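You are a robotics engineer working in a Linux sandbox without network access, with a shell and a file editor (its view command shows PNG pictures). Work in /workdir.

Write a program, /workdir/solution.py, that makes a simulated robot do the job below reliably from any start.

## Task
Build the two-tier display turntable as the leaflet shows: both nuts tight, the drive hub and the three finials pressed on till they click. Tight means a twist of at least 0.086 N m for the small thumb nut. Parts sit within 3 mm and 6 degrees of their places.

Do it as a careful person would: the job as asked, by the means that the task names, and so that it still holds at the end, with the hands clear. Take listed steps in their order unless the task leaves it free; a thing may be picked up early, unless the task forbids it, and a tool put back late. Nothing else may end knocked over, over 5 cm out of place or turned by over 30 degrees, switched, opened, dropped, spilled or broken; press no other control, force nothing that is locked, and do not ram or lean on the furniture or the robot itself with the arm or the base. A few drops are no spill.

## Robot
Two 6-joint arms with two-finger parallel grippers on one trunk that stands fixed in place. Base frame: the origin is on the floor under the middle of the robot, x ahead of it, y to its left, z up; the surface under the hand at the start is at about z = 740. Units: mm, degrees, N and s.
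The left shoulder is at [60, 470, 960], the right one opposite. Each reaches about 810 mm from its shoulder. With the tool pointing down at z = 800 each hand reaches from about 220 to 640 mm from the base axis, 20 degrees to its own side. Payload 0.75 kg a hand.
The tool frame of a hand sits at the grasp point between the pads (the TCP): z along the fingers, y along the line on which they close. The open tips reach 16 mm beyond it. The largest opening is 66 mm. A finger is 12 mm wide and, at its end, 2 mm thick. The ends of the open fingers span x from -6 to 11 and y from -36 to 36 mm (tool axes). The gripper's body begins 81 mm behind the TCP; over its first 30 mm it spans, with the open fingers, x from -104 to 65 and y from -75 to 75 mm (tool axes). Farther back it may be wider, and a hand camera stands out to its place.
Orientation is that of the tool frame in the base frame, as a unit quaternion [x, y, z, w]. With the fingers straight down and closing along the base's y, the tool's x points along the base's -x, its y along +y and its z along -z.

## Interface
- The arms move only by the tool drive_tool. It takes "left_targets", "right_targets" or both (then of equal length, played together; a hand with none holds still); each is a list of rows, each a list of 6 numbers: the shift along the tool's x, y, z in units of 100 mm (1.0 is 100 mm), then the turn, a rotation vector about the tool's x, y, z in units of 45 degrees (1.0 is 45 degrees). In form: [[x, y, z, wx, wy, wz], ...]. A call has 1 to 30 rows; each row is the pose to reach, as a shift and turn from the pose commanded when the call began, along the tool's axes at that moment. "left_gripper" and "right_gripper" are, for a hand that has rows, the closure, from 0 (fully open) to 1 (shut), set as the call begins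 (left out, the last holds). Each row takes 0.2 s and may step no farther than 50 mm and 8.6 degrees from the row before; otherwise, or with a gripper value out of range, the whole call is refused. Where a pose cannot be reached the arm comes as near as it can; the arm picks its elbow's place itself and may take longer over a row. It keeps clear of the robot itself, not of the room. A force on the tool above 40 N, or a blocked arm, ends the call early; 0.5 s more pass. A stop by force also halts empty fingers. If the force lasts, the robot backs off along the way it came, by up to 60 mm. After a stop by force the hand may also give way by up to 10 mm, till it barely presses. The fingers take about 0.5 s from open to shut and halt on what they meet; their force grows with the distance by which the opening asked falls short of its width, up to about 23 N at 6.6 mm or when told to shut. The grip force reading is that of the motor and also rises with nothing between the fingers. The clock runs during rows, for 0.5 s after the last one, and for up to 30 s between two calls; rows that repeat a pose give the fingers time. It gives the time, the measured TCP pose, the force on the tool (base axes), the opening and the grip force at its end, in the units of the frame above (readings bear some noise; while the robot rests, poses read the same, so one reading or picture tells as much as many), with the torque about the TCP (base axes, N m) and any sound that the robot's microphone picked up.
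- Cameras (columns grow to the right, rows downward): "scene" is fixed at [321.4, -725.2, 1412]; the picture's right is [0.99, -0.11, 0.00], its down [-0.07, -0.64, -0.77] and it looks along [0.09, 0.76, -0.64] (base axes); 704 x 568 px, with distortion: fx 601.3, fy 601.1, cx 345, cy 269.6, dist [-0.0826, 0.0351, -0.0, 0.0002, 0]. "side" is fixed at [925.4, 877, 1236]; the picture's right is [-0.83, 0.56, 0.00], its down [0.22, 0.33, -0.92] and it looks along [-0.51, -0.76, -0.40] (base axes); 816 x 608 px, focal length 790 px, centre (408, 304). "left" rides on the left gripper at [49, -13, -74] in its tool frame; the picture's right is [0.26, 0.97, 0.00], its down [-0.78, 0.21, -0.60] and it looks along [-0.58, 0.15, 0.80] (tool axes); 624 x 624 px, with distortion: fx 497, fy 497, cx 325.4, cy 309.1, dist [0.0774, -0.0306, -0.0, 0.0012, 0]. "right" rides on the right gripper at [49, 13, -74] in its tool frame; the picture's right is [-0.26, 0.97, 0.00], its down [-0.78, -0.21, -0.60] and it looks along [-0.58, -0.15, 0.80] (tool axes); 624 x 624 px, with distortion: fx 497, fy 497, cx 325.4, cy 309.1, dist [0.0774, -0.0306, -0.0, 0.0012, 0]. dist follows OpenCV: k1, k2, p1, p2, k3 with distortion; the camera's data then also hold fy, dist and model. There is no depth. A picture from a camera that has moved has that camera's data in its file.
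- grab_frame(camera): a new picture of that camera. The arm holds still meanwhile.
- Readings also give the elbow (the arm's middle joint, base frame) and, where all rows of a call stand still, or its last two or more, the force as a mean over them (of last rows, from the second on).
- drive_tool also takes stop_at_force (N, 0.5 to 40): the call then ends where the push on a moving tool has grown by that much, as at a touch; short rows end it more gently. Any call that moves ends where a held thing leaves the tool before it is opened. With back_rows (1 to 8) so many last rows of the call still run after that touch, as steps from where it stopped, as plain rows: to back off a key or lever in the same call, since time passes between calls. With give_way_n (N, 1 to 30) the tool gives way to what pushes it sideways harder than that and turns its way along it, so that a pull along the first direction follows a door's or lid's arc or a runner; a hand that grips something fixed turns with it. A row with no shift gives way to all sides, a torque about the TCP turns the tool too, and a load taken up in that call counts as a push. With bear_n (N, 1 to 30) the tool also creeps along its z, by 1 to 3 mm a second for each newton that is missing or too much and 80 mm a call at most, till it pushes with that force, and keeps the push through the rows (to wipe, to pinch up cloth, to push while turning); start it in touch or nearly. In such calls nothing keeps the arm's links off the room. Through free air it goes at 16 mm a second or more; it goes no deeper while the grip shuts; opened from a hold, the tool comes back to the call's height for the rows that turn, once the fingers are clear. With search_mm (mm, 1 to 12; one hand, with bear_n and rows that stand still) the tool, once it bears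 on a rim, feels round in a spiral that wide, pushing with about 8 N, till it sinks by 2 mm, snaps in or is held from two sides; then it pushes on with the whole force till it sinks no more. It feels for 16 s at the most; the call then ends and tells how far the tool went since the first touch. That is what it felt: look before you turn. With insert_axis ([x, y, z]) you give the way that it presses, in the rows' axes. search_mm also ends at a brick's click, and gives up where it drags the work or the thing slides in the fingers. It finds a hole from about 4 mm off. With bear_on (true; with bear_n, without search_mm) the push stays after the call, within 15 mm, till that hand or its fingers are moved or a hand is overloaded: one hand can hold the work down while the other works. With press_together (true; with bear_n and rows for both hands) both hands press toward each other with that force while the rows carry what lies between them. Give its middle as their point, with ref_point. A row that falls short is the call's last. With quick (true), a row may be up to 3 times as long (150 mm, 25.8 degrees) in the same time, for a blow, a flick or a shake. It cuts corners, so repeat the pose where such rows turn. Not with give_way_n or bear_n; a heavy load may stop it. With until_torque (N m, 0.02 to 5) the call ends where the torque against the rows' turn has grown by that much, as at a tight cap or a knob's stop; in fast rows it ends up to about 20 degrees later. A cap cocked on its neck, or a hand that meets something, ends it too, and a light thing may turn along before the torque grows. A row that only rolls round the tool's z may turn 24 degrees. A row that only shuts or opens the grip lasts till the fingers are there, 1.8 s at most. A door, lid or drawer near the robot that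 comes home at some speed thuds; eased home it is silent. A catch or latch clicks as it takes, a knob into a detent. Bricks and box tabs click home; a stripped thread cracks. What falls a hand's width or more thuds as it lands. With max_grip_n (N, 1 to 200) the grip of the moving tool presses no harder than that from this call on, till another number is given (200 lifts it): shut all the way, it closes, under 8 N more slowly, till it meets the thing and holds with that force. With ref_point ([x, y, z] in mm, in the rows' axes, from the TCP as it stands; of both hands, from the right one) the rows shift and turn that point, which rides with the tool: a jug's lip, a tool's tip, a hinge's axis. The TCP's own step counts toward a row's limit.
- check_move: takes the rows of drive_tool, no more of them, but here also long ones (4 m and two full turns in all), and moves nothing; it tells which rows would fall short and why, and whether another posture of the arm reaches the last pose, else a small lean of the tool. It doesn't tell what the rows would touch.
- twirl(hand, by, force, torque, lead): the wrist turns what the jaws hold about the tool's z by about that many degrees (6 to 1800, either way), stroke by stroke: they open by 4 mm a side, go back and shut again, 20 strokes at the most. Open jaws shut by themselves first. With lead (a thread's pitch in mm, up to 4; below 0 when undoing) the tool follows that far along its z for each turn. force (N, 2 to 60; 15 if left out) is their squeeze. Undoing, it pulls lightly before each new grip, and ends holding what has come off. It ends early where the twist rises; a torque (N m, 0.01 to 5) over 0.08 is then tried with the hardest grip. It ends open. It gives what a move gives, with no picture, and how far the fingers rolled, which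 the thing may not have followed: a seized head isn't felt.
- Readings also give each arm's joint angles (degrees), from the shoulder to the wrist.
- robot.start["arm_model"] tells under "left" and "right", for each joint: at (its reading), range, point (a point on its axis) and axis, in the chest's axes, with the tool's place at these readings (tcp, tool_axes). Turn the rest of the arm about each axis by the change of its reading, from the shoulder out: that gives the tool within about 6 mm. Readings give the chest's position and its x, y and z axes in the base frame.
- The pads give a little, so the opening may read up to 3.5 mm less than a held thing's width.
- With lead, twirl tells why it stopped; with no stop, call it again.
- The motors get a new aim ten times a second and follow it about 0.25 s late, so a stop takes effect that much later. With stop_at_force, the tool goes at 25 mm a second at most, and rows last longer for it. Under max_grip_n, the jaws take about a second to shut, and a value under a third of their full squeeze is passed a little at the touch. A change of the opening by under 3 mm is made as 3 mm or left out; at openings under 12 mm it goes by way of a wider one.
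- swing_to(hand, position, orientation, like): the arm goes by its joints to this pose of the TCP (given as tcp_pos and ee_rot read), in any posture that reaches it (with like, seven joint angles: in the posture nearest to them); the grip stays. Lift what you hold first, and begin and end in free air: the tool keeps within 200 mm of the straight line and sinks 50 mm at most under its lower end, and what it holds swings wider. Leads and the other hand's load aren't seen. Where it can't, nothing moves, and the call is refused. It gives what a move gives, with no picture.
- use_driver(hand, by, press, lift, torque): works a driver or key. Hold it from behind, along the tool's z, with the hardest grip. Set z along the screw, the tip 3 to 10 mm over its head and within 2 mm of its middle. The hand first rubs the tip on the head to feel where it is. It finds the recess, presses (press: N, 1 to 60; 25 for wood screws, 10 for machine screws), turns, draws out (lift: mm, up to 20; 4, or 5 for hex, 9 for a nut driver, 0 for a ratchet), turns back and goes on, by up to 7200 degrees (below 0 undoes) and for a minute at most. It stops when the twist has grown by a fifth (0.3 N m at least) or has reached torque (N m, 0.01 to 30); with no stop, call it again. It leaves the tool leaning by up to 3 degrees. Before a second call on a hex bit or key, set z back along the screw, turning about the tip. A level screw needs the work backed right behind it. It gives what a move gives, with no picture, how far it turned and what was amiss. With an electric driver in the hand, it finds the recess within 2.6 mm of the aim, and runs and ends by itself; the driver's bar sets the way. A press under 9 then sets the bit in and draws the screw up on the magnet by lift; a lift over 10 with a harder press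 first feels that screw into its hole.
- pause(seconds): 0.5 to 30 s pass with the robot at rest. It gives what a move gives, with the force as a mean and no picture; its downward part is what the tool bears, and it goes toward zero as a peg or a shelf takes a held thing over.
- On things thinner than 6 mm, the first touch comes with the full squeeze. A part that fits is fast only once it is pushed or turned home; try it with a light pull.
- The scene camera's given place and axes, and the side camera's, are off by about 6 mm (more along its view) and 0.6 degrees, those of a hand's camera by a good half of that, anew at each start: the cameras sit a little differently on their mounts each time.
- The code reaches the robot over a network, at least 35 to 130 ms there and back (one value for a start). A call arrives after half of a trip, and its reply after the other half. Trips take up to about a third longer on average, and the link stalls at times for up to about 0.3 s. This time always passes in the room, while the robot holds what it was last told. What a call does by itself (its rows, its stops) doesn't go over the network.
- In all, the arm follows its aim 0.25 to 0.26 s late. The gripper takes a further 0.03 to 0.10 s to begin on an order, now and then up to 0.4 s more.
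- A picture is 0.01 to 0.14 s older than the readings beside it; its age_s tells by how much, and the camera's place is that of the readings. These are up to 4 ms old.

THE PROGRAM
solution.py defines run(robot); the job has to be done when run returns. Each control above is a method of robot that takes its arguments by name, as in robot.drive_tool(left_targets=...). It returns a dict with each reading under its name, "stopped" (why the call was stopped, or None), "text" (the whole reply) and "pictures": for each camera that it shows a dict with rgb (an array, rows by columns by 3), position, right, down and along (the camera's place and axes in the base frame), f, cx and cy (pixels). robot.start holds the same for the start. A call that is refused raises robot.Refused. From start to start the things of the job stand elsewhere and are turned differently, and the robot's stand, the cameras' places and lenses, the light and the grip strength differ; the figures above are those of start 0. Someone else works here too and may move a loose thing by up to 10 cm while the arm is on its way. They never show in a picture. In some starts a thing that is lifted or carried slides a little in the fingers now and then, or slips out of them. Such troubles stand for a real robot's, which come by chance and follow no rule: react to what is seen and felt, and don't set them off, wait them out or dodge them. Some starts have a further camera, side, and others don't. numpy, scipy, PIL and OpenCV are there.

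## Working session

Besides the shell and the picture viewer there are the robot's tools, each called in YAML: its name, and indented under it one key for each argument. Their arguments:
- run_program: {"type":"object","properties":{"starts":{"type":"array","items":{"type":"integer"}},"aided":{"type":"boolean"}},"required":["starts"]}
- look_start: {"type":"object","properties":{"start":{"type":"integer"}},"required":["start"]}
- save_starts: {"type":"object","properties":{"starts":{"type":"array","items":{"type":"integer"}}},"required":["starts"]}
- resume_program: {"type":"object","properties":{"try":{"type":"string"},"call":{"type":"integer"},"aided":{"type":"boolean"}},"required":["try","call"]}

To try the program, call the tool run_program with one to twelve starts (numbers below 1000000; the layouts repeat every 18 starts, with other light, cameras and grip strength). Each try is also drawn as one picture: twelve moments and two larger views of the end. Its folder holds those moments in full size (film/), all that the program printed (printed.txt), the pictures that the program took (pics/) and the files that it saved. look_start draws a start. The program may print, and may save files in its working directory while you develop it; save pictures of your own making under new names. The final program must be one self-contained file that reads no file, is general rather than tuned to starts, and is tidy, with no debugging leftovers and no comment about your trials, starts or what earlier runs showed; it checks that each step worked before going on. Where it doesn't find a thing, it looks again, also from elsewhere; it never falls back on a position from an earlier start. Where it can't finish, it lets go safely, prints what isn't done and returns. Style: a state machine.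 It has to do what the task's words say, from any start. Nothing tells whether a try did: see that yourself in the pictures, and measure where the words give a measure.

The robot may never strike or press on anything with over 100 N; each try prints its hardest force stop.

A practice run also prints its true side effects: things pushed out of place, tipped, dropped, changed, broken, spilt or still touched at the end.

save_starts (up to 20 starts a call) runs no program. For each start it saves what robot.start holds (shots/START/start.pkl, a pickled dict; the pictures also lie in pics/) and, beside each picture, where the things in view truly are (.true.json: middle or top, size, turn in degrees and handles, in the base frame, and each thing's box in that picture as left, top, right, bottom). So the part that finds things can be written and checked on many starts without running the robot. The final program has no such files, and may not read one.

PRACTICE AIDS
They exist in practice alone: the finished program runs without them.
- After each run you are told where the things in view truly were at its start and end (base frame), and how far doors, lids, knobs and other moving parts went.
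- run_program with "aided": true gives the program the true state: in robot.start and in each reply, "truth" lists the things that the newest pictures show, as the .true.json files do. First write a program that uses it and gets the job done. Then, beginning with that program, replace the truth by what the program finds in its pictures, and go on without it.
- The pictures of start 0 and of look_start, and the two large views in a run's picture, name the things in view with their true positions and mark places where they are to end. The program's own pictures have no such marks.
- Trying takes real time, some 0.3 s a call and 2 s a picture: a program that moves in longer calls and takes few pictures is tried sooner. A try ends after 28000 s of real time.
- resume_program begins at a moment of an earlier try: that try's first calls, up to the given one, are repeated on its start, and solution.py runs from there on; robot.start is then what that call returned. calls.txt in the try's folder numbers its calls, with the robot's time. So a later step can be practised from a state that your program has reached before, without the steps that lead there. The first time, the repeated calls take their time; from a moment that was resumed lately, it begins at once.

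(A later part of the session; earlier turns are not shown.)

```bash
cd /workdir && cat src/l_work.py src/k_plan.py
```

```text
from k_plan import *  # dev

# ---------------------------------------------------------------------------
# Moves that the states share
# ---------------------------------------------------------------------------


class Workplace:
    """The two arms and the table. One arm works while the other one is parked."""

    def __init__(self, robot):
        self.arms = [Arm(robot, 'left'), Arm(robot, 'right')]
        self.scene, self.active = Scene(), None

    def travel(self, arm, pose, opening=None, carried=None):
        if self.active not in (None, arm):
            self.park(self.active)
        self.active = arm
        if arm.aim is arm.q:
            arm.relax()
        load = carried and apply(carried.held, carried.thing.kind.skin)
        heights = self.scene.heights(carried and carried.thing)
        arm.sweep(route(arm, pose, heights, max(arm.width, opening or 0), load), opening, 0.7 if carried else 1.0)

    def park(self, arm):
        self.active = arm
        self.travel(arm, shift(330, -470 * arm.sign, 1010) @ TOOL_DOWN, FULL_OPENING)
        self.active = None

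    def look_at(self, arm, target, distance, wanted_slant=25):
        """A view of a point from about that far, or None where the arm can't get one."""
        heights = self.scene.heights()
        for reach in (distance, 1.2 * distance, 1.5 * distance, 0.8 * distance):
            poses = viewpoints(arm, target, reach, heights)
            if len(poses):
                effort = np.abs(arm.joints(poses) - arm.q).max(1)
                cost = np.abs(slant(arm, poses) - wanted_slant) + 0.15 * effort
                self.travel(arm, poses[cost.argmin()], FULL_OPENING)
                return arm.look()
        return None

    def nearer_arm(self, point):
        return min(self.arms, key=lambda arm: norm(point - arm.shoulder) - 60 * (arm is self.active))

    def sweep_table(self, arm, aside):
        """Views of an arm's half of the table from high up; aside shifts the grid that they look at."""
        for x, y in ((380, 590), (590, 590), (590, 350), (380, 350), (380, 110), (590, 110)):
            view = self.look_at(arm, apply(aside, [x, -y * arm.sign, TABLE_TOP]), 350)
            if view:
                yield view

    def sweep_area(self, arm, columns, rows, distance):
        """Views of a grid of points on an arm's side of the work area."""
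        low, high = WORK_AREA + [[0.3 * distance], [-0.3 * distance]]
        for k, y in enumerate(np.linspace(low[1], high[1], rows)):
            for x in np.linspace(low[0], high[0], columns)[::(-1)**k]:
                point = apply(self.scene.ground.base, [x, y, -PLATE])
                view = self.look_at(arm, point, distance) if point[1] * arm.sign < 0 else None
                if view:
                    yield view

    def look_around(self, point, distance, count):
        """Views of a point from different sides."""
        arm, heights, sides = self.nearer_arm(point), self.scene.heights(), []
        for reach in (distance, 1.3 * distance, 1.7 * distance):
            poses = viewpoints(arm, point, reach, heights)
            while len(poses) > 5 and len(sides) < count:
                axes = poses[:, :3, :3] @ arm.mount[:3, 2]
                cost = np.abs(slant(arm, poses) - 33) + 0.1 * np.abs(arm.joints(poses) - arm.q).max(1)
                best = (cost + sum(np.maximum(250 * (axes @ side) - 170, 0) for side in sides)).argmin()
                sides.append(axes[best])
                self.travel(arm, poses[best], FULL_OPENING)
                yield arm.look()

    def search_rounds(self, hint):
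        """Series of views in which to look for missing parts: near a point first, then all over the table."""
        if hint is not None:
            ring = [self.scene.ground.within(hint + [*polar(85, angle), 0], 40) for angle in range(45, 360, 90)]
            yield self.look_around(self.scene.ground.within(hint, 40) + 10 * UP, 230, 3)
            yield (view for point in ring for view in self.look_around(point, 250, 1))
        for columns, rows, distance in ((2, 5, 320), (3, 6, 250)):
            for arm in sorted(self.arms, key=lambda arm: arm is not self.active):
                yield self.sweep_area(arm, columns, rows, distance)

    def circle_landmarks(self, arm, landmarks):
        """Views of some landmarks from postures that differ as much as can be."""
        heights = self.scene.heights()
        options = [(pose, thing, far) for thing in landmarks for far in (190, 250, 320, 400)
                   for pose in viewpoints(arm, thing.centre, far, heights) if slant(arm, pose) < 58]
        joints = arm.joints(np.array([pose for pose, _, _ in options]))
        worth = np.array([(1 if thing.kind is BASE else 0.6) * 250 / max(far, 250) for _, thing, far in options])
        worth *= (0.5 + 0.5 * ramp(joints[:, 2], 35, 55)) * (np.abs(joints[:, 5]) < 120)
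        chosen = [int(worth.argmax())]
        while len(chosen) < 8:
            apart = np.linalg.norm((joints[:, None] - joints[chosen]) * [3, 2, 1, 2, 1, 1], axis=2)
            chosen.append(int((apart.min(1) * worth).argmax()))
        while chosen:
            k = min(chosen, key=lambda k: np.abs(joints[k] - arm.q).max())
            chosen.remove(k)
            self.travel(arm, options[k][0], FULL_OPENING)
            yield arm.look()
from j_scene import *  # dev

# ---------------------------------------------------------------------------
# Planning: which part goes where, by which arm, and whether it is set down on the way
# ---------------------------------------------------------------------------

HOVER, RELAY_COST, CLEARING_COST = 42.0, 9.0, 12.0
# The hand's steepest tilt and the least gap under it: as wanted, and as put up with where nothing else works.
WANTED, BOLD = (52.0, 0.4), (62.0, -2.5)
FOREARM_POINTS = np.array([(x, y, -42) for x in range(100, 290, 20) for y in (-20, 0, 20)])


class Transfer:
    """One pick and place: the part, the arm, the grasp, the tool's pose at the pick, and the slot."""

    def __init__(self, thing, arm, grasp, tool, slot):
        self.thing, self.arm, self.grasp, self.tool, self.slot = thing, arm, grasp, tool, slot
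        self.origin = Slot(thing.kind, None, thing.pose, 13 * (thing.kind in SEATS), False)
        self.held, self.goal, self.tries = None, None, 0

    @property
    def target(self):
        """The tool's pose when the held part has reached its goal."""
        return self.goal @ inv(self.held)

    @property
    def point(self):
        """Where the held part is, in the tool's frame."""
        return self.held[:3, 3]

    @property
    def holding(self):
        return self.held is not None and abs(self.arm.width + 1 - self.grasp.width) < 2.5


def outside(points, zone):
    """Whether points lie outside a round zone, which is given as x, y and radius."""
    return np.linalg.norm(points[..., :2] - zone[:2], axis=-1) > zone[2]


def tilt_of(poses):
    return np.degrees(np.arccos(np.clip(-poses[..., 2, 2], -1, 1)))


def posture_costs(arm, tools, widths, spare, heights, bold=True):
    """How awkward it is for an arm to work at each of some tool poses, opening by spare there; inf where it can't."""
    steepest, least_gap = BOLD if bold else WANTED
    costs, tilt = np.full(len(tools), np.inf), tilt_of(tools)
    wrist = tools[:, :3, 3] - WRIST_TO_TCP * tools[:, :3, 2] - arm.shoulder
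    index = np.flatnonzero((tilt < steepest) & (np.linalg.norm(wrist, axis=1) < UPPER_ARM + FOREARM + 15))
    if not len(index):
        return costs
    q = arm.joints(tools[index])
    room = np.minimum(np.minimum(q - JOINT_LOW, JOINT_HIGH - q).min(1), arm.room(shift(z=30) @ tools[index]))
    costs[index] = np.where(room > 0, (tilt[index] / 20)**2 + 6 * ramp(q[:, 2], 62, 31)**3 + 5 * ramp(room, 10, 0)**2
                            + (q[:, 3] / 60)**2 + (q[:, 5] / 170)**2, np.inf)
    costs[index[heights.gap(arm.frames(arm.inverse(tools[index]))[2], FOREARM_POINTS, 12) < 0]] = np.inf
    for width in np.unique(widths):
        index = np.flatnonzero(np.isfinite(costs) & (widths == width))
        if len(index):
            gap = np.minimum.reduce([heights.hand_gap(tools[index] @ shift(z=-back), width + more)
                                     for back, more in ((0, 0), (0, spare), (12, spare), (25, spare))])
            roomy = heights.hand_gap(tools[index], width + spare + 4, 2) > 0
            tightness = 2 * ramp(gap, 3, 0.4) + 3 * ~roomy + (4 - 2 * gap) * (gap < 0)
            costs[index] += np.where(gap > least_gap, tightness, np.inf)
    return costs


def widest_opening(heights, tool, width):
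    """How far the fingers can open around a part."""
    poses = np.array([tool @ shift(z=-back) for back in (0, 10, 20)])
    for spare in (14, 11, 8):
        if heights.hand_gap(poses, width + spare, 1).min() > 0.3:
            return min(width + spare, FULL_OPENING)
    return width + 6


def best_goal(arm, move, held, heights):
    """Of the poses in which a held part fills its slot, the one that suits the arm best, or None."""
    goals = move.slot.pose @ move.thing.kind.symmetries
    tools = goals @ inv(held)
    costs = posture_costs(arm, tools, move.grasp.width, 4, heights)
    costs += np.abs(arm.joints(tools) - arm.q).max(1) / 200
    return goals[costs.argmin()] if np.isfinite(costs.min()) else None


def stance(arms, point, tip, rolls, opening, heights):
    """The arm and the tool's pose, as upright as can be, with which a point of the tool works at a point."""
    options = []
    for arm in arms:
        frame = shift(*point) @ rz(heading(point - arm.shoulder))
        tools = np.array([frame @ ry(-tilt) @ TOOL_DOWN @ rz(roll) @ shift(*-tip)
                          for tilt in range(0, 50, 2) for roll in rolls])
        costs = posture_costs(arm, tools, opening, 0, heights) + 0.1 * tilt_of(tools)
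        options.append((costs.min(), arm, tools[costs.argmin()]))
    return min(options, key=lambda option: option[0])[1:]


class Planner:
    """Chooses the next transfer. A table holds a cost for each arm and grasp.

    A bold planner puts up with makeshift grasps and with a hand that grazes things.
    """

    def __init__(self, scene, arms, bold):
        self.scene, self.arms, self.bold = scene, arms, bold

    def table(self, kind, pose, heights, final=False):
        """The table for holding a part at a pose in the best way, and the tool's poses for it."""
        holds = np.array([grasp.pose for grasp in kind.grasps])
        tools = pose @ kind.symmetries[:, None] @ holds
        widths = np.tile([grasp.width for grasp in kind.grasps], len(tools))
        costs = np.array([posture_costs(arm, tools.reshape(-1, 4, 4), widths, 6, heights, self.bold)
                          for arm in self.arms]).reshape(len(self.arms), *tools.shape[:2])
        for arm, failed in self.scene.failures:
            apart = inv(failed) @ tools
            near = np.linalg.norm(apart[..., :3, 3], axis=-1) < 25
            alike = 1 + 2 * (np.abs(apart[..., 1, 1]) > 0.9) + 3 * (apart[..., 2, 2] > 0.98)
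            costs[self.arms.index(arm)] += near * alike
        own = [np.inf if grasp.makeshift and (final or not self.bold) else 0.7 * grasp.cost for grasp in kind.grasps]
        return costs.min(1) + own, tools[costs.argmin(1), np.arange(len(holds))]

    def pick_cost(self, thing, heights):
        return self.table(thing.kind, thing.pose, heights)[0].min()

    def transfer(self, thing, options):
        """The cheapest transfer of a part, from pairs of a table and a slot; None if none can be done."""
        pick, tools = self.table(thing.kind, thing.pose, self.scene.heights(thing))
        place, slot = min(options, key=lambda option: (pick + option[0]).min(), default=(np.inf, None))
        if np.isinf((pick + place).min()):
            return None
        a, g = np.unravel_index((pick + place).argmin(), pick.shape)
        log('plan', thing.kind.name, thing.centre.round(), self.arms[a].side, 'to', slot.pose[:3, 3].round(), slot.final,  # dev
            'costs', round(pick[a, g], 1), round(place[a, g], 1), 'tilt', round(tilt_of(tools[a, g])))  # dev
        return Transfer(thing, self.arms[a], thing.kind.grasps[g], tools[a, g], slot)

    def perches(self, heights):
        """Points between two like fixtures on which the tier can lie."""
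        disc = np.array([(*polar(r, angle), 0) for r in range(0, 72, 7) for angle in range(0, 360, 6)])
        points = [np.r_[(a.centre + b.centre)[:2] / 2, 2 * a.centre[2] - a.bottom] for kind in (HOLDER, CRADLE)
                  for a, b in combinations(self.scene.all(kind), 2) if norm(a.centre - b.centre) < 125]
        return [point for point in points if heights.under(point + disc, 3).max() < point[2] + 3]

    def spots(self, radius, inset, heights, avoid):
        """Free points of the mat: some that both arms reach, and some that suit one of them."""
        spots, chosen = heights.free_spots(radius), []
        spots = spots[(self.scene.ground.inset(spots) > inset) & outside(spots, avoid)]
        far = np.array([np.linalg.norm(spots - arm.shoulder[:2], axis=1) for arm in self.arms])
        for rating in (far.max(0),) * 4 + tuple(np.abs(far - 470) + 0.3 * far[::-1]) * 2:
            if len(spots) and np.isfinite(rating.min()):
                chosen.append(np.r_[spots[rating.argmin()], heights.floor])
                rating[np.linalg.norm(spots - chosen[-1][:2], axis=1) < 45] = np.inf
        return chosen

    def relay_slots(self, thing, rests, heights, avoid):
        """Slots in which a part can be set down to be taken anew."""
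        kind, slots = thing.kind, []
        for rest in rests:
            rest, upright = shift(*-apply(rest, kind.shape.centre)[:2]) @ rest, rest[2, 2] > 0.99
            radius = np.linalg.norm(apply(rest, kind.shape.corners)[:, :2], axis=1).max()
            points = self.spots(radius + 12, 25 if upright else 60, heights, avoid)
            points += self.perches(heights) if kind is TIER else []
            slots += [Slot(kind, None, shift(*point) @ rz(yaw) @ rest, 0, False) for point in points
                      for yaw in range(0, max(kind.period, 1) if upright else 360, 20 if upright else 30)]
        return slots

    def relay(self, thing, place, heights, direct=(), avoid=(0, 0, 0)):
        """The first transfer toward a place, with up to two stops, or a direct one if that is cheaper."""
        kind = thing.kind
        slots = [slot for slot in self.scene.empty_seats(kind, thing) if outside(slot.pose[:3, 3], avoid)]
        for rests in ([], kind.rests[:1], kind.rests[1:])[not slots:]:
            slots += self.relay_slots(thing, rests, heights, avoid)
            tables = [self.table(kind, slot.pose, heights)[0] for slot in slots]
            best = place
            for _ in range(2):
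                onward = [table + (table + best).min() + RELAY_COST for table in tables]
                best = np.min([place, *onward], axis=0)
            move = self.transfer(thing, [*direct, *zip(onward, slots)])
            if move:
                return move
        return None

    def set_aside(self, thing, avoid=(0, 0, 0)):
        """A transfer to a spot, outside the zone to avoid, where a part can wait for its turn."""
        future = self.scene.ahead(thing.kind)
        heights = future.heights(thing)
        place = self.table(thing.kind, future.open_slots(thing.kind)[0].pose, heights, True)[0]
        return self.relay(thing, place, heights, avoid=avoid)

    def make_way(self, thing):
        """A transfer of another part that stands in the way of the hand, where that is worth while."""
        cost = self.pick_cost(thing, self.scene.heights(thing))
        near = sorted((other for other in self.scene.loose(*PARTS) if other is not thing),
                      key=lambda other: norm(other.centre - thing.centre) - other.kind.shape.radius)[:4]
        groups = [group for count in (1, 2, 3) for group in combinations(near, count) if cost > CLEARING_COST * count]
        costs = [self.pick_cost(thing, self.scene.heights(thing, *group)) + CLEARING_COST * len(group)
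                 for group in groups]
        zones = {other: (*thing.centre[:2], max(170, norm(other.centre - thing.centre) + 30))
                 for k in np.argsort(costs) if costs[k] < cost for other in groups[k]}
        return next(filter(None, (self.set_aside(other, zone) for other, zone in zones.items())), None)

    def look_ahead(self, kind):
        """A transfer that saves a part of a later step from being shut in behind the build, or None."""
        loose = self.scene.loose(*PARTS)
        for thing in self.scene.loose(*PARTS[PARTS.index(kind) + 1:]):
            if thing.assessed is not thing.pose:
                now, later = (self.pick_cost(thing, scene.heights(thing, *loose))
                              for scene in (self.scene, self.scene.ahead(thing.kind)))
                move = later > now + 6 and (self.make_way(thing) or self.set_aside(thing))
                if move:
                    return move
                thing.assessed = None if later > now + 6 else thing.pose
        return None

    def advance(self, things, slots):
        """The next transfer for some like parts and their open slots, or None. Hard slots come first."""
        kind, heights = things[0].kind, [self.scene.heights(thing) for thing in things]
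        picks = [self.table(kind, thing.pose, around)[0] for thing, around in zip(things, heights)]
        around = heights[0] if len(things) == 1 else self.scene.heights()
        places = [self.table(kind, slot.pose, around, True)[0] for slot in slots]
        direct = np.array([[(pick + place).min() for place in places] for pick in picks])
        least = np.array([[pick.min() + place.min() + RELAY_COST for place in places] for pick in picks])
        pairs = list(zip(*linear_sum_assignment(np.minimum(np.minimum(direct, least + 5), 1e3))))
        easy = [pair for pair in pairs if direct[pair] < least[pair] + 3]
        pairs.sort(key=lambda pair: (picks[pair[0]].min() > CLEARING_COST,
                                     -places[pair[1]].min() if pair in easy else least[pair]))
        for i, j in pairs:
            options = [(places[j], slots[j])]
            move = self.make_way(things[i]) or (self.transfer(things[i], options) if (i, j) in easy else
                                                self.relay(things[i], places[j], heights[i], options))
            if move:
                return move
        return None
```

```bash
cd /workdir && grep -v grab_frame runs/060_start122/calls.txt | awk '{printf "%s:%s:%s ", $1,$2,substr($4,1,2)}' | fold -w 220 | tail -30; echo; cat dev/full.py; cat src/devlog.py; cat dev/t.py
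```

```text
1:0.8:sw 2:3.7:dr 3:4.5:sw 4:7.9:dr 5:10.1:dr 7:12.7:dr 9:15.7:dr 11:18.6:dr 13:21.4:dr 15:24.4:dr 17:28.1:dr 18:30.1:dr 20:32.7:dr 22:35.7:dr 24:38.5:dr 26:41.4:dr 28:44.0:dr 30:49.5:dr 32:51.7:dr 34:53.8:dr 36:56.4:dr 
38:59.1:dr 40:63.0:dr 42:66.2:dr 44:68.3:dr 46:72.3:dr 47:75.2:dr 49:79.3:dr 51:82.5:dr 53:85.8:dr 55:89.8:dr 57:96.5:dr 58:98.3:dr 60:101.7:dr 62:105.8:dr 64:131.1:dr 66:137.2:dr 68:140.6:dr 70:145.9:dr 72:151.8:dr 74:1
56.0:dr 76:160.2:dr 78:164.8:dr 80:168.5:dr 82:173.7:dr 84:177.8:dr 86:184.6:dr 87:185.8:dr 89:193.2:dr 91:195.9:dr 93:198.7:dr 95:201.4:dr 97:204.4:dr 99:208.4:dr 101:211.9:dr 103:215.8:dr 105:222.2:dr 107:225.0:dr 109:
227.3:dr 111:229.7:dr 113:232.1:dr 115:234.9:dr 117:237.5:dr 119:240.1:dr 121:242.8:dr 123:245.9:dr 125:248.8:dr 127:251.9:dr 129:258.5:dr 131:261.3:dr 133:268.2:dr 134:272.8:dr 136:281.4:dr 138:284.9:dr 140:289.4:dr 142
:292.9:dr 144:295.9:dr 146:299.4:dr 148:301.6:dr 150:307.1:dr 152:309.8:dr 154:312.6:dr 156:315.3:dr 158:318.3:dr 160:322.7:dr 162:326.1:dr 164:330.0:dr 166:336.4:dr 168:339.1:dr 170:341.4:dr 172:343.8:dr 174:346.1:dr 17
6:349.2:dr 178:351.8:dr 180:354.4:dr 182:357.0:dr 184:360.1:dr 186:363.0:dr 188:366.1:dr 190:372.5:dr 192:375.2:dr 194:382.3:dr 195:386.9:dr 197:395.6:dr 199:399.1:dr 201:403.6:dr 203:407.0:dr 205:409.9:dr 207:413.3:dr 2
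09:415.4:dr 211:420.3:dr 213:423.2:dr 215:426.0:dr 217:428.7:dr 219:431.7:dr 221:435.8:dr 223:439.2:dr 225:443.2:dr 227:449.5:dr 229:452.3:dr 231:454.6:dr 233:457.0:dr 235:459.4:dr 237:462.2:dr 239:464.8:dr 241:467.4:dr 
243:470.1:dr 245:473.2:dr 247:476.2:dr 249:479.3:dr 251:485.9:dr 253:489.3:dr 255:496.4:dr 256:500.9:dr 258:509.7:dr 260:513.2:dr 262:515.2:dr 264:518.3:dr 266:521.6:dr 268:523.8:dr 270:527.4:dr 272:530.4:dr 274:533.1:dr
 276:535.9:dr 278:538.9:dr 280:543.1:dr 282:546.6:dr 284:550.8:dr 286:558.0:dr 288:560.8:dr 290:563.2:dr 292:565.5:dr 294:567.9:dr 296:571.0:dr 298:574.1:dr 300:576.7:dr 302:579.4:dr 304:582.4:dr 306:585.4:dr 308:588.5:d
r 310:595.0:dr 312:597.7:dr 314:604.9:dr 315:609.5:dr 317:618.6:dr 319:622.4:dr 321:626.9:dr 323:630.4:dr 325:633.5:dr 327:636.5:dr 329:638.7:dr 331:643.7:dr 333:646.5:dr 335:649.3:dr 337:652.0:dr 339:654.8:dr 341:658.6:
dr 343:662.1:dr 345:666.1:dr 347:671.5:dr 349:674.1:dr 351:676.4:dr 353:678.8:dr 355:681.1:dr 357:683.8:dr 359:686.6:dr 361:689.1:dr 363:691.8:dr 365:694.9:dr 367:697.9:dr 369:701.0:dr 371:707.6:dr 373:711.1:dr 375:718.1
:dr 376:722.7:dr 378:730.6:dr 380:733.2:dr 382:735.8:dr 384:739.0:dr 386:741.9:dr 388:744.7:dr 390:747.5:dr 392:750.5:dr 394:754.8:dr 396:758.3:dr 398:762.4:dr 400:769.5:dr 402:772.2:dr 404:774.6:dr 406:776.9:dr 408:779.
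3:dr 410:782.2:dr 412:784.8:dr 414:787.4:dr 416:790.1:dr 418:793.2:dr 420:796.1:dr 422:799.3:dr 424:805.7:dr 426:809.1:dr 428:816.1:dr 429:820.7:dr 431:837.9:dr 433:838.9:sw 434:839.8:sw 435:840.6:sw 437:841.6:sw 438:842
.5:sw 439:843.3:sw 440:844.9:dr 441:845.8:sw 442:846.6:sw 443:847.4:sw 444:854.2:dr 445:856.4:dr 447:857.4:sw 448:858.2:sw 450:859.2:sw 451:860.0:sw 452:860.8:sw 453:861.6:sw 454:862.4:sw 455:864.0:dr 456:864.9:sw 457:86
5.7:sw 458:866.6:sw 459:873.5:dr 460:875.1:dr 462:876.1:sw 463:876.9:sw 464:881.3:dr 466:882.3:sw 467:883.1:sw 468:891.0:dr 470:892.0:sw 471:892.8:sw 473:893.8:sw 474:894.7:sw 475:895.5:sw 476:897.1:dr 477:897.9:sw 478:8
98.7:sw 479:899.6:sw 480:905.1:dr 482:906.1:sw 483:906.9:sw 485:907.8:sw 486:908.6:sw 487:909.5:sw 488:910.3:sw 489:911.1:sw 490:912.7:dr 491:913.5:sw 492:914.4:sw 493:915.3:sw 494:917.6:dr 496:918.6:sw 497:919.5:sw 498:
920.3:sw 500:921.3:sw 501:922.2:sw 502:923.0:sw 503:924.6:dr 504:925.4:sw 505:926.2:sw 506:927.1:sw 507:932.4:dr 509:933.4:sw 510:934.2:sw 511:935.0:sw 513:936.1:sw 514:936.9:sw 515:937.7:sw 516:938.5:sw 517:939.4:sw 518
:940.1:sw 519:941.0:sw 520:941.8:sw 521:942.6:sw 523:943.6:sw 524:944.4:sw 525:945.3:sw 526:946.1:sw 527:946.9:sw 529:947.9:sw 530:948.8:sw 531:949.6:sw 532:950.5:sw 533:951.3:sw 534:952.1:sw 535:952.9:sw 536:953.7:sw 53
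7:954.5:sw 538:955.4:sw 539:956.2:sw 540:957.0:sw 541:957.8:sw 543:958.8:sw 544:959.7:sw 545:960.5:sw 546:961.3:sw 547:962.1:sw 548:963.0:sw 549:963.8:sw 551:964.9:sw 552:966.2:sw 553:967.0:sw 554:967.9:sw 555:968.7:sw 5
56:969.5:sw 557:970.3:sw 558:971.2:sw 559:972.0:sw 560:972.9:sw 561:973.7:sw 562:974.5:sw 563:975.3:sw 564:976.1:sw 565:976.9:sw 566:977.7:sw 567:978.6:sw 568:980.4:dr 569:981.2:sw 570:982.0:sw 571:982.9:sw 573:985.1:dr 
575:989.3:dr 577:995.9:dr 579:998.1:dr 581:1000.0:dr 583:1005.2:dr 585:1013.0:dr 586:1017.6:dr 588:1024.2:dr 590:1027.5:dr 592:1030.6:dr 594:1034.2:dr 596:1043.9:dr 598:1046.7:dr 600:1049.4:dr 602:1052.2:dr 604:1055.1:dr
 606:1060.1:dr 608:1065.4:dr 610:1069.5:dr 612:1077.2:dr 614:1080.0:dr 616:1082.3:dr 618:1084.7:dr 620:1087.1:dr 622:1089.7:dr 624:1092.2:dr 626:1094.8:dr 628:1098.4:dr 630:1101.5:dr 632:1104.5:dr 634:1108.4:dr 636:1115.
0:dr 638:1118.4:dr 640:1125.4:dr 641:1130.0:dr 643:1138.8:dr 
import sys;sys.path.insert(0,'/workdir/dev')
from head import *
def run(robot):
    job=Job(devlog.Spy(robot))
    drive(job,job.survey)
import pickle,os,time
import numpy as np
np.set_printoptions(suppress=True,linewidth=200,precision=2)
S=dict(robot=None,n=0,loud=True,calls=0,t0=time.time(),now=0)
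def log(*a):
    line=' '.join(str(x) for x in a)
    if S['robot'] is None:
        if S['loud']: print(line)
        return
    with open('log.txt','a') as f: f.write(f"[{S['calls']} {S['now']:.0f}s {time.time()-S['t0']:.0f}r] {line}\n")
def keep(view,picture):
    if S['robot'] is None: return
    os.makedirs('views',exist_ok=True)
    import cv2
    p={k:v for k,v in picture.items() if k!='rgb'};p['jpg']=cv2.imencode('.jpg',picture['rgb'][:,:,::-1],[1,97,cv2.IMWRITE_JPEG_SAMPLING_FACTOR,cv2.IMWRITE_JPEG_SAMPLING_FACTOR_444])[1]
    a=view.arm;view.number=S['calls']
    pickle.dump(dict(picture=p,side=a.side,width=a.width,offsets=a.offsets,mount=a.mount,drift=a.drift,footing=a.footing,balance=view.balance),open(f"views/{S['calls']:04d}.pkl",'wb'))
STD=('stops so far','t:','left_','right_','chest ','left joints','right joints')
def trace(arm):
    if S['robot'] is None: return
    r=arm.reply
    with open('trace.txt','a') as f: f.write(f"[{S['calls']} {r['t']:.1f}] {arm.side[0]} p{arm.pose[:3,3].round(1)} q{arm.q.round(2)} lag{(arm.q-arm.aim).round(2)} w{arm.width} F{r[arm.side+'_contact_force']} T{r[arm.side+'_wrist_torque']}\n")
class Spy:
    def __init__(s,robot,calls=0):
        s.r=robot;s.start=robot.start;s.Refused=robot.Refused;S['robot']=s;S['calls']=calls;S['t0']=time.time()
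    def __getattr__(s,name):
        if name.startswith('__'): raise AttributeError(name)
        f=getattr(s.r,name)
        def g(**k):
            try: o=f(**k)
            except s.Refused as e:
                log('REFUSED',name,str(e)[:300]);raise
            S['calls']+=1;S['now']=o.get('t',S['now'])
            extra=[l for l in o['text'].splitlines() if not l.startswith(STD)] if name!='grab_frame' else []
            if extra or o.get('stopped'): log('REPLY',name,o.get('stopped'),extra)
            return o
        return g
    def __reduce__(s): return (type(None),())
def checkpoint(job):
    if S['robot'] is None: return
    os.makedirs('ck',exist_ok=True)
    import io
    from d_parts import Kind
    from c_view import View
    class P(pickle.Pickler):
        def persistent_id(s,o):
            if isinstance(o,Kind): return 'kind:'+o.name
            if isinstance(o,View): return 'view'
            if isinstance(o,Spy): return 'robot'
    with open(f"ck/{S['calls']:04d}.pkl",'wb') as f: P(f).dump(job)
def restore(path,robot=None):
    import d_parts
    class U(pickle.Unpickler):
        def persistent_load(s,p):
            return getattr(d_parts,p[5:].upper()) if p.startswith('kind:') else robot if p=='robot' else None
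    return U(open(path,'rb')).load()

def show(view,bodies,label,half=45):
    if S['robot'] is None: return
    import cv2
    from a_geom import apply
    os.makedirs('dbg',exist_ok=True)
    im=(255*(np.clip(view.rgb,0,255)/255)**0.75).astype(np.uint8)[:,:,::-1].copy()
    for k,(s,p) in enumerate(bodies):
        e=view.edges(s,p,[b for b in bodies if b[1] is not p])
        for u in view.project(apply(p,e.points)): cv2.circle(im,(int(u[0]*16),int(u[1]*16)),14,[(0,0,255),(0,255,0),(255,0,255),(255,255,0)][min(k,3)],-1,cv2.LINE_AA,4)
    t=f"{S['calls']} {label}"
    cv2.putText(im,t,(3,18),0,0.6,(0,0,0),4);cv2.putText(im,t,(3,18),0,0.6,(0,255,255),1)
    cv2.imwrite(f"dbg/{S['calls']:04d}_{label.split()[0]}.jpg",im)
def dump(name,view,*a):
    if S['robot'] is None: return
    with open('dumps.pkl','ab') as f: pickle.dump((name,view.number,*a),f)
import sys;sys.path.insert(0,'/workdir/src');sys.path.insert(0,'/workdir/dev')
import pickle,glob,time,json
from m_job import *
import devlog
from mont import mont
from d import pk,draw,top
class Fake:
    Refused=RuntimeError
    def __init__(s,n=1): s.start=pk(f'/workdir/shots/{n}/start.pkl')
def lview(f,arms=None):
    j=pk(f);p=j['picture'];p['rgb']=cv2.imdecode(p['jpg'],1)[:,:,::-1]
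    if arms: a=arms[j['side']=='right']
    else:
        a=Arm(Fake(),j['side']);a.offsets,a.mount,a.drift,a.footing=j['offsets'],j['mount'],j.get('drift',a.drift),j.get('footing',a.footing)
    if not arms: a.balance=j.get('balance',a.balance)
    a.width=j['width'];v=a.view(p);v.number=int(f[-8:-4]);return v
def crop(v,P,half,things=(),sc=400,gam=0.75,text=None):
    c=v.project(np.array(P,float));r=max(half*v.f/np.linalg.norm(P-v.pose[:3,3]),6)
    im=cv2.resize(draw(v,list(things),sc/2/int(r),(*c,r),gam=gam),(sc,sc),interpolation=cv2.INTER_AREA)
    if text: cv2.putText(im,text,(3,14),0,0.45,(0,0,0),3);cv2.putText(im,text,(3,14),0,0.45,(0,255,255),1)
    return im
def load(run,n=None):
    job=devlog.restore(sorted(glob.glob(f'runs/{run}/ck/*.pkl'))[0] if n is None else f'runs/{run}/ck/{n:04d}.pkl');job.views=[lview(f,job.arms) for f in sorted(glob.glob(f'runs/{run}/views/*.pkl'))[:28]];return job
def truth(start):
    out={}
    for f in glob.glob(f'shots/{start%18}/pics/*true.json'):
        j=json.load(open(f))
        for t in j if isinstance(j,list) else j['things']: out[(t['name'],*t['centre'])]=t
    return list(out.values())
```

```bash
cd /workdir && cat src/j_scene.py; cat runs/060_start122/pics/644_left.json
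```

```text
from i_spot import *  # dev

# ---------------------------------------------------------------------------
# What is known of the table
# ---------------------------------------------------------------------------

PARTS = (MOTOR, NUT, HUB, BRACKET, ROLLER, PLATTER, PILLAR, TIER, FINIAL)


class Scene:
    """The things that were found, those that were lost from the build, false sightings, and grasps that failed."""

    def __init__(self):
        self.ground, self.things, self.lost, self.phantoms, self.failures = Ground(), [], [], [], []

    @property
    def floor(self):
        return self.ground.floor

    def all(self, kind):
        return [thing for thing in self.things if thing.kind is kind]

    def missing(self):
        return [kind for kind in PARTS if len(self.all(kind)) < kind.count]

    def loose(self, *kinds):
        return [thing for thing in self.things if thing.kind in kinds and thing.slot is None]

    def placed(self, kind):
        return [thing for thing in self.all(kind) if thing.slot]

    def bears(self, thing):
        return any(other.slot and other.slot.parent is thing for other in self.things)

    def open_slots(self, kind):
        filled = [thing.slot for thing in self.things]
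        return [slot for thing in self.things if thing.slot for slot in thing.slots
                if slot.kind is kind and slot not in filled]

    def empty_seats(self, kind, without=None):
        """The slots of the empty fixtures for a kind of part."""
        seat, inside, _ = SEATS.get(kind, (None,) * 3)
        return [Slot(kind, fixture, inside, 13, False) for fixture in self.all(seat)
                if not self.taken(kind, fixture.pose @ inside, without)]

    def fixture_of(self, thing):
        """The fixture in which a part is laid out, or None."""
        return next((slot.parent for slot in self.empty_seats(thing.kind, thing)
                     if np.less(thing.kind.miss(thing.pose, slot.pose), (3, 8)).all()), None)

    def move(self, thing, pose):
        """Gives a thing a new pose; what sits on it goes along."""
        for other in self.things:
            if other.slot and other.slot.parent is thing:
                self.move(other, pose @ inv(thing.pose) @ other.pose)
        thing.pose = pose

    def heights(self, *without):
        """The map of heights without some things. Lost parts stay in it until they are found."""
        self.lost = [thing for thing in self.lost if thing.kind in self.missing()]
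        return Heights([thing for thing in self.things + self.lost if thing not in without], self.ground, *without[:1])

    def ahead(self, kind):
        """This scene with the build as it will stand when a kind of part has its turn."""
        future = copy(self)
        future.things = list(self.things)
        for earlier in PARTS[:PARTS.index(kind)]:
            for slot in future.open_slots(earlier):
                future.things.append(Thing(earlier, slot.pose))
                future.things[-1].slot = slot
        return future

    def around(self, view, point, radius, without=()):
        """The bodies that may hide something near a point, or lie close behind it."""
        ray = unit(point - view.pose[:3, 3])
        return [thing.body for thing in self.things if thing not in without
                and norm(np.cross(thing.centre - point, ray)) < thing.kind.shape.radius + radius]

    def level_at(self, view, uv):
        """The level of the surface on which a small part lies that shows at these pixels."""
        for kind, top, radius in ((TIER, 4.9, 66), (PLATTER, 5, 90), (BASE, 0, 95)):
            for thing in self.all(kind):
                spot = apply(inv(thing.pose), view.on_level(uv, thing.pose[2, 3] + top + 8))[:2]
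                if np.linalg.norm(spot, np.inf if kind is BASE else 2) < radius:
                    return apply(thing.pose, [*spot, top])[2]
        return self.floor - MAT * (self.ground.inset(view.on_level(uv, self.floor + 4)) < 0)

    def add(self, kind, pose, vague=False):
        if kind in SEATED:
            kind = SEATED[kind]
            seat, inside, _ = SEATS[kind]
            if not any(norm(thing.pose[:2, 3] - pose[:2, 3]) < 10 for thing in self.all(seat)):
                self.things.append(Thing(seat, pose))
            pose = pose @ inside
        self.things.append(Thing(kind, pose))
        self.things[-1].vague = vague
        log('found', kind.name, 'VAGUE' * vague, self.things[-1].centre.round(), to_twist(pose)[3:].round())  # dev

    def forget(self, thing):
        self.lost += [other for other in self.things if other.rests_on(thing) and other.slot]
        self.things = [other for other in self.things if not other.rests_on(thing)]

    def scan(self, fresh, views, lenient):
        """Looks for the missing parts in the fresh ones of some views; if lenient, faint sightings count too."""
        for kind in self.missing():
            for slot in self.open_slots(kind) + self.empty_seats(kind):
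                fit = confirm(views, kind, slot.pose, self.around(views[-1], slot.pose[:3, 3], 50))
                if fit.score > kind.faint + 0.12 and kind in self.missing() and not self.taken(kind, fit.pose):
                    self.add(kind, fit.pose)
                    if slot.final:
                        self.seat(self.things[-1], slot)
        for kind in (PLATTER, TIER):
            for level in [self.floor + 10] + [slot.pose[2, 3] for slot in self.open_slots(kind)]:
                sighting = find_large(fresh, kind, level) if kind in self.missing() else None
                if sighting and self.ground.covers(sighting[1].pose[:3, 3]):
                    self.add(kind, sighting[1].pose)
        faint = []
        for colour, view in product(PATCH_AREAS, fresh):
            faint += self.scan_view(view, views, colour) if self.wanted(colour) else []
        for _, kind, pose in sorted(faint, key=lambda option: -option[0]) if lenient else ():
            refuted = sum(norm(spot[:2] - apply(pose, kind.shape.centre)[:2]) < 12 for spot in self.phantoms) > 1
            if SEATED.get(kind, kind) in self.missing() and not self.taken(kind, pose) and not refuted:
                self.add(kind, pose, True)

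    def wanted(self, colour):
        return [kind for kind in SMALL_KINDS if kind.colour == colour and SEATED.get(kind, kind) in self.missing()]

    def coloured(self, colour):
        alike = {'grey', 'steel'} if colour in ('grey', 'steel') else {colour}
        return [thing.body for thing in self.things if alike.intersection(thing.kind.shape.colours)]

    def scan_view(self, view, views, colour):
        """Adds the parts of a colour that show well in a view, and tells those that show faintly."""
        faint, mask = [], view.uncovered(self.coloured(colour), 3)
        for uv in patches(view, colour, lambda uv: self.level_at(view, uv) + 30, mask):
            level, options = self.level_at(view, uv), []
            others = self.around(view, view.on_level(uv, level + 15), 50)
            on_mat = level == self.floor and self.ground.inset(view.on_level(uv, level + 10)) > 10
            for kind in [kind for kind in SMALL_KINDS if kind.colour == colour]:
                for number, fit in enumerate(identify(view, kind, lambda z: view.on_level(uv, level + z), others)):
                    if fit.score > 0.2 and not self.taken(kind, fit.pose) and self.ground.covers(fit.pose[:3, 3]):
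                        fit = confirm(views, kind, fit.pose, others, 0.7 if on_mat else 10)
                        usual = number == 0 and kind not in SEATS
                        options.append((fit.rank * (1 if usual else 0.8), kind, fit, usual))
            if not options:
                continue
            _, kind, fit, usual = max(options, key=lambda option: option[0])
            if fit.score > 0.2: log('  patch', view.number, [(k.name, round(float(f.score), 2), round(float(r), 2)) for r, k, f, _ in options], fit.pose[:3, 3].round())  # dev
            if fit.score > 0.5 and fit.rank > 0.36 and kind in self.wanted(colour):
                self.add(kind, fit.pose, not (usual and on_mat))
            elif fit.score > 0.26:
                faint.append((fit.score, kind, fit.pose))
        return faint

    def study(self, views, thing):
        """Works out anew, from close views, which small part a thing is and how it lies; tells whether one shows."""
        self.things.remove(thing)
        colour, options = thing.kind.colour, []
        others = [other.body for other in self.things
                  if norm(other.centre - thing.centre) < other.kind.shape.radius + 90]
        point = triangulate(views, colour, apply(thing.pose, thing.kind.shape.painted), self.coloured(colour))
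        guesses = [(kind, fit.pose) for kind, view in product(self.wanted(colour), views)
                   for fit in identify(view, kind, lambda z: point, others)]
        guesses.append((thing.kind, thing.pose))
        for kind, pose in guesses + [(kind, pose @ PILLAR_UPENDED) for kind, pose in guesses if kind is PILLAR]:
            for tilt, weight in ((0.7, 1), (15, 0.85)):
                fit = confirm(views, kind, confirm(views, kind, pose, others, tilt).pose, others, reach=0)
                if fit.score > kind.faint and not self.taken(kind, fit.pose):
                    options.append((fit.rank * weight * (0.8 if kind in SEATS else 1), kind, fit.pose))
        log('study', thing.kind.name, thing.centre.round(), point.round(), [(k.name, round(float(r), 2), round(angle_between(p[:3, 2], UP))) for r, k, p in sorted(options, key=lambda o: -o[0])[:6]])  # dev
        if options:
            self.add(*max(options, key=lambda option: option[0])[1:])
            for view in views: show(view, [self.things[-1].body] + others, f'study{view.number}')  # dev
        return bool(options)

    def relocate(self, view, thing):
        """Refines the pose of a loose part from a close view; tells whether it shows there."""
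        fixture = self.fixture_of(thing)
        _, inside, kind = SEATS[thing.kind] if fixture else (None, np.eye(4), thing.kind)
        pose, others = (fixture or thing).pose, self.around(view, thing.centre, kind.shape.radius + 8, [thing, fixture])
        if kind in (PLATTER, TIER):
            fit = fit_large(view, kind, pose, 30, others)
        else:
            for seen in (view, view.shrunk(1.6 / view.scale_at(thing.centre))):
                fits = [refine(seen, kind, pose, reach, others, 8 if kind is MOTOR else 1.5) for reach in (0, 2, 7)]
                fit = max(fits, key=lambda fit: fit.score)
                if fit.score > kind.faint:
                    break
        show(view, [(kind.shape, fit.pose)] + others, f'relocate {kind.name} {fit.score:.2f}')  # dev
        log('relocate', kind.name, round(fit.score, 2), fit.count, to_twist(inv(pose) @ kind.nearest(fit.pose, pose)))  # dev
        if fit.score < kind.faint * (0.6 if kind.miss(fit.pose, pose)[0] < 1.5 else 1):
            return False
        thing.pose = thing.kind.nearest(fit.pose @ inside, thing.pose)
        if fixture:
            fixture.pose = fit.pose
        return True

    def stack(self, root, without):
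        """A thing with all that is fast on it as one shape, and the bodies that may hide it."""
        members = [thing for thing in self.things
                   if thing is root or thing.fast and thing.rests_on(root) and thing is not without]
        others = [thing.body for thing in self.things
                  if thing not in members and (thing.slot or thing is without or thing.kind in (PLATTER, TIER))]
        return Group([(thing.kind.shape, inv(root.pose) @ thing.pose) for thing in members]), others

    def anchor(self, view, root, without=None):
        """Refines the pose of the platter or the base under a thing, with all that is on it.

        Tells whether it shows where it should; None if too little of it is in view.
        """
        while root and root.slot and root.kind not in (BASE, PLATTER):
            root = root.slot.parent
        if root is None:
            return None
        group, others = self.stack(root, without)
        small = view.shrunk(2.2 / view.scale_at((without or root).centre))
        prior = root.slot.pose @ flattened(inv(root.slot.pose) @ root.pose) if root.slot else root.pose
        best = fit_near(small, group, prior, 1.0 if root.slot else 0.2, others)
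        if root.kind is PLATTER:
            yaw = best_yaw(view, group, best.pose, others, 16)
            if yaw:
                self.move(root, best.pose @ rz(yaw))
                best = fit_near(small, group, root.pose, 1.0, self.stack(root, without)[1])
        elif best.score < 0.45:
            best = max(best, find_moved(small, group, prior, others), key=lambda fit: fit.score)
        show(view, [(group, best.pose)] + others, f'anchor {best.score:.2f}')  # dev
        log('anchor', root.kind.name, round(best.score, 2), best.count, to_twist(inv(prior) @ best.pose))  # dev
        if best.score < 0.4 or best.count < 40:
            return None if best.count < 40 else False
        if root.kind is BASE and norm((best.pose - root.pose)[:2, 3]) > 3:
            change = flattened(best.pose) @ inv(flattened(root.pose))
            for thing in self.things:
                if not thing.slot and thing is not without:
                    thing.pose = change @ thing.pose
            self.ground = Ground(change @ self.ground.base)
        self.move(root, best.pose)
        return True

    def gauge(self, view, thing, slot):
        """Measures a part that should stand in a slot, or straight above it; tells whether it shows there."""
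        kind, others = thing.kind, self.around(view, thing.centre, thing.kind.shape.radius + 8, [thing])
        seat = kind.nearest(slot.pose, thing.pose)
        if kind in (HUB, PLATTER, TIER):
            seat = seat @ rz(heading((inv(seat) @ thing.pose)[:, 0]))
        small = view.shrunk((2.2 if kind in (PLATTER, TIER) else 3.5) / view.scale_at(thing.centre))
        heights = {0, *(max(round((thing.pose - seat)[2, 3] + change), 0) for change in (-2, 0, 2))}
        fits = [small.fit(kind.shape, start, doubt(start, [0.5, 0.5, 8, 1.5, 1.5, 3]), (3, 2, 1.3), others)
                for start in [shift(z=z) @ seat for z in heights] + [seat @ PILLAR_UPENDED] * (kind is PILLAR)]
        if kind is PILLAR: log('  ends', [round(fit.score, 2) for fit in fits])  # dev
        fit = max(fits, key=lambda fit: fit.score + 0.02 * fit.pose[:3, 2] @ seat[:3, 2])
        score = fit.score * overlap(view, kind, fit.pose, others)**0.7
        show(view, [(kind.shape, fit.pose)] + others, f'gauge {kind.name} {score:.2f}')  # dev
        log('gauge', kind.name, round(score, 2), fit.count, (fit.pose - seat)[:3, 3], to_twist(inv(kind.nearest(slot.pose, fit.pose)) @ fit.pose)[3:])  # dev
        if score > kind.faint:
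            thing.pose = fit.pose
        return score > kind.faint

    def seat(self, thing, slot):
        """Takes a part as placed if it sits in a slot; tells whether it does."""
        kind = thing.kind
        offset = inv(slot.pose) @ kind.nearest(thing.pose, slot.pose)
        aside, height = norm((thing.pose - slot.pose)[:2, 3]), (slot.pose @ offset - slot.pose)[2, 3]
        lean = angle_between(offset[:3, 2], UP)
        turned = kind not in (HUB, PLATTER) and abs(heading(offset[:, 0])) > 5
        if aside > 2.5 or height > slot.leeway or lean > 1 + 80 / kind.shape.radius or turned:
            return False
        thing.slot, thing.fast = slot, thing.fast or kind not in STANDS_PROUD
        thing.pose = shift(z=0 if thing.fast else max(height, 0)) @ slot.pose @ flattened(offset)
        return True

    def verify(self, view, thing):
        """Whether a view shows a part sitting in its slot."""
        before = thing.pose
        if self.gauge(view, thing, thing.slot) and self.seat(thing, thing.slot):
            return True
        thing.pose = before
        return False

    def taken(self, kind, pose, without=None):
        """Whether a known part already stands there."""
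        centre = apply(pose, kind.shape.centre)
        return any(thing.kind in PARTS and thing.kind.shape.clearance(apply(inv(thing.pose), [centre]))[0] < 3
                   for thing in self.things if thing is not without)
{"position": [375.5, 102.8, 943.7], "right": [-0.8868, 0.4599, 0.0466], "down": [0.4007, 0.7144, 0.5736], "along": [0.2306, 0.5274, -0.8178], "f": 497.0, "cx": 325.4, "cy": 309.1, "fy": 497.0, "dist": [0.0774, -0.0306, -0.0, 0.0012, 0], "model": "radial", "age_s": 0.1}
```

```bash
cd /workdir && cp dev/full.py solution.py && cat dev/head.py dev/sum.sh dev/ev.sh dev/lg.sh dev/mont.py
```

```text
import os,sys,traceback
os.environ['OMP_NUM_THREADS']=os.environ['OPENBLAS_NUM_THREADS']='1'
sys.path.insert(0,'/workdir/src')
import devlog,m_job
from m_job import *
def resume(robot,run,n):
    spy=devlog.Spy(robot,n);job=devlog.restore(f'/workdir/runs/{run}/ck/{n:04d}.pkl',spy);return job
def drive(job,state,until=None):
    Refused=job.arms[0].robot.Refused
    while state and not (until and until(state)):
        try: state=state()
        except (Stopped,Refused,ValueError,cv2.error) as e:
            if not isinstance(e,Stopped): print(traceback.format_exc());devlog.log('RECOVER EXC',repr(e)[:200])
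            state=job.recover
    return state
cd /workdir; for d in runs/$1_*; do s=$(basename $d); echo "== $s snaps $(grep -c 'heard: snap' $d/log.txt)"; tail -5 $d/printed.txt; bash dev/ev.sh $s 66 | grep -v "plan\|heard: snap\|found" | cut -c1-100 | tr '\n' ';'; echo; done; python dev/pr.py $1; date
#!/bin/bash
# key events only
grep -E "plan|LOSE|DROP|PUT BACK|BLOCKED|NOT SEATED|RECOVER|REPLY|REFUSED|found" /workdir/runs/$1/log.txt | grep -v "torque" | sed -e 's/ [0-9]*s [0-9]*r\]/]/' -e 's/  */ /g' -e 's/\.\([] ]\)/\1/g' -e 's/ True//' -e 's/costs //' | awk -v a=${2:-64} -v b=${3:-99999} '{n=substr($1,2)+0; if(n>=a&&n<=b)print}' | cut -c1-${W:-110}
#!/bin/bash
# compact log: lg.sh run from to
grep -v "large\|^ \[\|calibrated" /workdir/runs/$1/log.txt | sed -e 's/ [0-9]*s [0-9]*r\]/]/' -e 's/np.float64//g' -e 's/  */ /g' -e 's/\(\.[0-9][0-9]\)[0-9]*/\1/g' | awk -v a=${2:-0} -v b=${3:-99999} '{n=substr($1,2)+0; if(n>=a&&n<=b)print}' | cut -c1-${W:-150} | awk '/ (step|creep|again|press) /{sub(/^\[[0-9]*\]/,""); printf "%s;",$0; p=1; next} {if(p)print ""; p=0; print}'
import sys,cv2,numpy as np
def mont(ims,cols,out,scale=1):
    h=max(i.shape[0] for i in ims);w=max(i.shape[1] for i in ims)
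    rows=(len(ims)+cols-1)//cols
    M=np.zeros((rows*h,cols*w,3),np.uint8)
    for k,i in enumerate(ims):
        r,c=divmod(k,cols);M[r*h:r*h+i.shape[0],c*w:c*w+i.shape[1]]=i
    if scale!=1: M=cv2.resize(M,None,fx=scale,fy=scale,interpolation=cv2.INTER_AREA if scale<1 else cv2.INTER_CUBIC)
    cv2.imwrite(out,M)
if __name__=='__main__':
    out=sys.argv[1];cols=int(sys.argv[2]);sc=float(sys.argv[3])
    ims=[]
    for f in sys.argv[4:]:
        i=cv2.imread(f);cv2.putText(i,f[-28:],(3,14),0,0.5,(0,255,255),1);ims.append(i)
    mont(ims,cols,out,sc)
```

run_program:
  starts: [122]

```text
start 122: the program ran to its end; ended at 1645 s after 1258 calls; force stops 0; side effects: none; picture: runs/061_start122/film.png
truly, at the start (base frame, mm): green gear motor middle [650.0, 128.0, 767.0], turned 127.0 degrees; roller bracket middle [439.0, 139.0, 766.0], turned -97.0 degrees; orange roller middle [365.0, 135.0, 762.0], turned 166.0 degrees; roller bracket middle [660.0, 382.0, 766.0], turned 75.0 degrees; orange roller middle [365.0, 77.0, 762.0], turned 166.0 degrees; roller bracket middle [311.0, 672.0, 766.0], turned 171.0 degrees; orange roller middle [365.0, 19.0, 762.0], turned 166.0 degrees; roller bracket middle [313.0, 582.0, 766.0], turned -64.0 degrees; orange roller middle [365.0, -39.0, 762.0], turned 166.0 degrees; black platter middle [550.0, 535.0, 771.0], turned -94.0 degrees; pillar middle [505.0, 140.0, 788.0], turned -90.0 degrees; pillar middle [505.0, 90.0, 788.0], turned -90.0 degrees; pillar middle [505.0, 40.0, 788.0], turned -90.0 degrees; white upper tier middle [595.0, -20.0, 771.0], turned -90.0 degrees; small thumb nut middle [292.0, 153.0, 755.0], turned 102.0 degrees; small thumb nut middle [331.0, 116.0, 755.0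], turned 176.0 degrees
truly, at the end (base frame, mm): green gear motor middle [489.0, 264.0, 779.0], turned -90.0 degrees; roller bracket middle [442.0, 338.0, 778.0], turned -45.0 degrees; orange roller middle [538.0, 241.0, 791.0], turned -141.0 degrees; roller bracket middle [538.0, 338.0, 778.0], turned 45.0 degrees; orange roller middle [442.0, 338.0, 791.0], turned -139.0 degrees; roller bracket middle [538.0, 241.0, 778.0], turned 135.0 degrees; orange roller middle [538.0, 338.0, 791.0], turned -45.0 degrees; roller bracket middle [441.0, 241.0, 778.0], turned -135.0 degrees; orange roller middle [441.0, 242.0, 791.0], turned -43.0 degrees; black platter middle [490.0, 289.0, 813.0], turned -121.0 degrees; pillar middle [535.0, 262.0, 848.0], turned -77.0 degrees; pillar middle [445.0, 264.0, 848.0], turned -81.0 degrees; pillar middle [491.0, 341.0, 848.0], turned -61.0 degrees; white upper tier middle [490.0, 288.0, 883.0], turned -1.0 degrees; small thumb nut middle [518.0, 276.0, 787.0], turned 129.0 degrees; small thumb nut middle [460.0, 276.0, 787.0], turned 167.0 degrees
Done: all parts are in place, both nuts withstood 0.092 N m, and 4 parts clicked.
```

```bash
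cd /workdir && cp bak/solution_059.py solution.py && bash dev/ev.sh 061_start122 0 330; ls runs/060_start122/pics | head -70 | tr '\n' ' '; cmp runs/060_start122/pics/010_left.png runs/061_start122/pics/010_left.png
```

```text
[63] found platter [552 542 774] [ 0 -0 -4]
[63] found motor [654 135 771] [ 0 0 -143]
[63] found bracket [312 676 770] [ 0 -0 171]
[63] found bracket [314 586 769] [ 0 0 117]
[63] found bracket [662 388 771] [-0 0 74]
[63] found bracket [442 143 770] [-0 0 83]
[63] found hub [628 237 760] [-0 -0 75]
[63] found roller [368 140 767] [-69 69 69]
[63] found roller [368 82 767] [-69 69 69]
[63] found nut [334 121 759] [-0 0 -5]
[63] found finial [344 210 763] [-0 -0 -1]
[63] found finial [306 -69 763] [-0 -0 -5]
[63] found finial [483 -90 763] [-0 -0 11]
[63] found nut VAGUE [295 158 760] [-1 1 -4]
[63] found pillar [508 145 792] [-0 -0 1]
[63] found pillar [508 46 793] [-0 -0 1]
[63] found pillar [508 95 793] [ 0 -0 2]
[63] found roller VAGUE [369 -34 767] [-70 69 70]
[63] found roller VAGUE [369 24 767] [-69 69 69]
[69] found nut [295 157 761] [-0 1 -2]
[77] found roller [369 -34 767] [-69 69 70]
[83] found roller [369 24 767] [-69 69 70]
[83] plan motor [654 135 771] left to [434 69 753] False 8.9 13.1 tilt 30
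[115] plan motor [431 78 772] left to [492 281 765] 0.2 0.4 tilt 5
[148] plan nut [295 157 761] left to [521 281 785] 0.0 0.0 tilt 1
[295] plan nut [334 121 759] left to [463 281 784] 0.0 0.0 tilt 0
000_left.json 000_left.png 000_right.json 000_right.png 000_scene.json 000_scene.png 000_side.json 000_side.png 007_left.json 007_left.png 009_left.json 009_left.png 012_left.json 012_left.png 014_left.json 014_left.png 017_left.json 017_left.png 019_left.json 019_left.png 023_right.json 023_right.png 025_right.json 025_right.png 028_right.json 028_right.png 030_right.json 030_right.png 033_right.json 033_right.png 035_right.json 035_right.png 038_right.json 038_right.png 040_right.json 040_right.png 042_right.json 042_right.png 045_right.json 045_right.png 047_right.json 047_right.png 050_right.json 050_right.png 052_right.json 052_right.png 055_right.json 055_right.png 059_left.json 059_left.png 061_left.json 061_left.png 064_left.json 064_left.png 066_left.json 066_left.png 069_left.json 069_left.png 073_left.json 073_left.png 076_left.json 076_left.png 078_left.json 078_left.png 081_left.json 081_left.png 083_left.json 083_left.png 086_left.json 086_left.png cmp: runs/060_start122/pics/010_left.png: No such file or directory
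```

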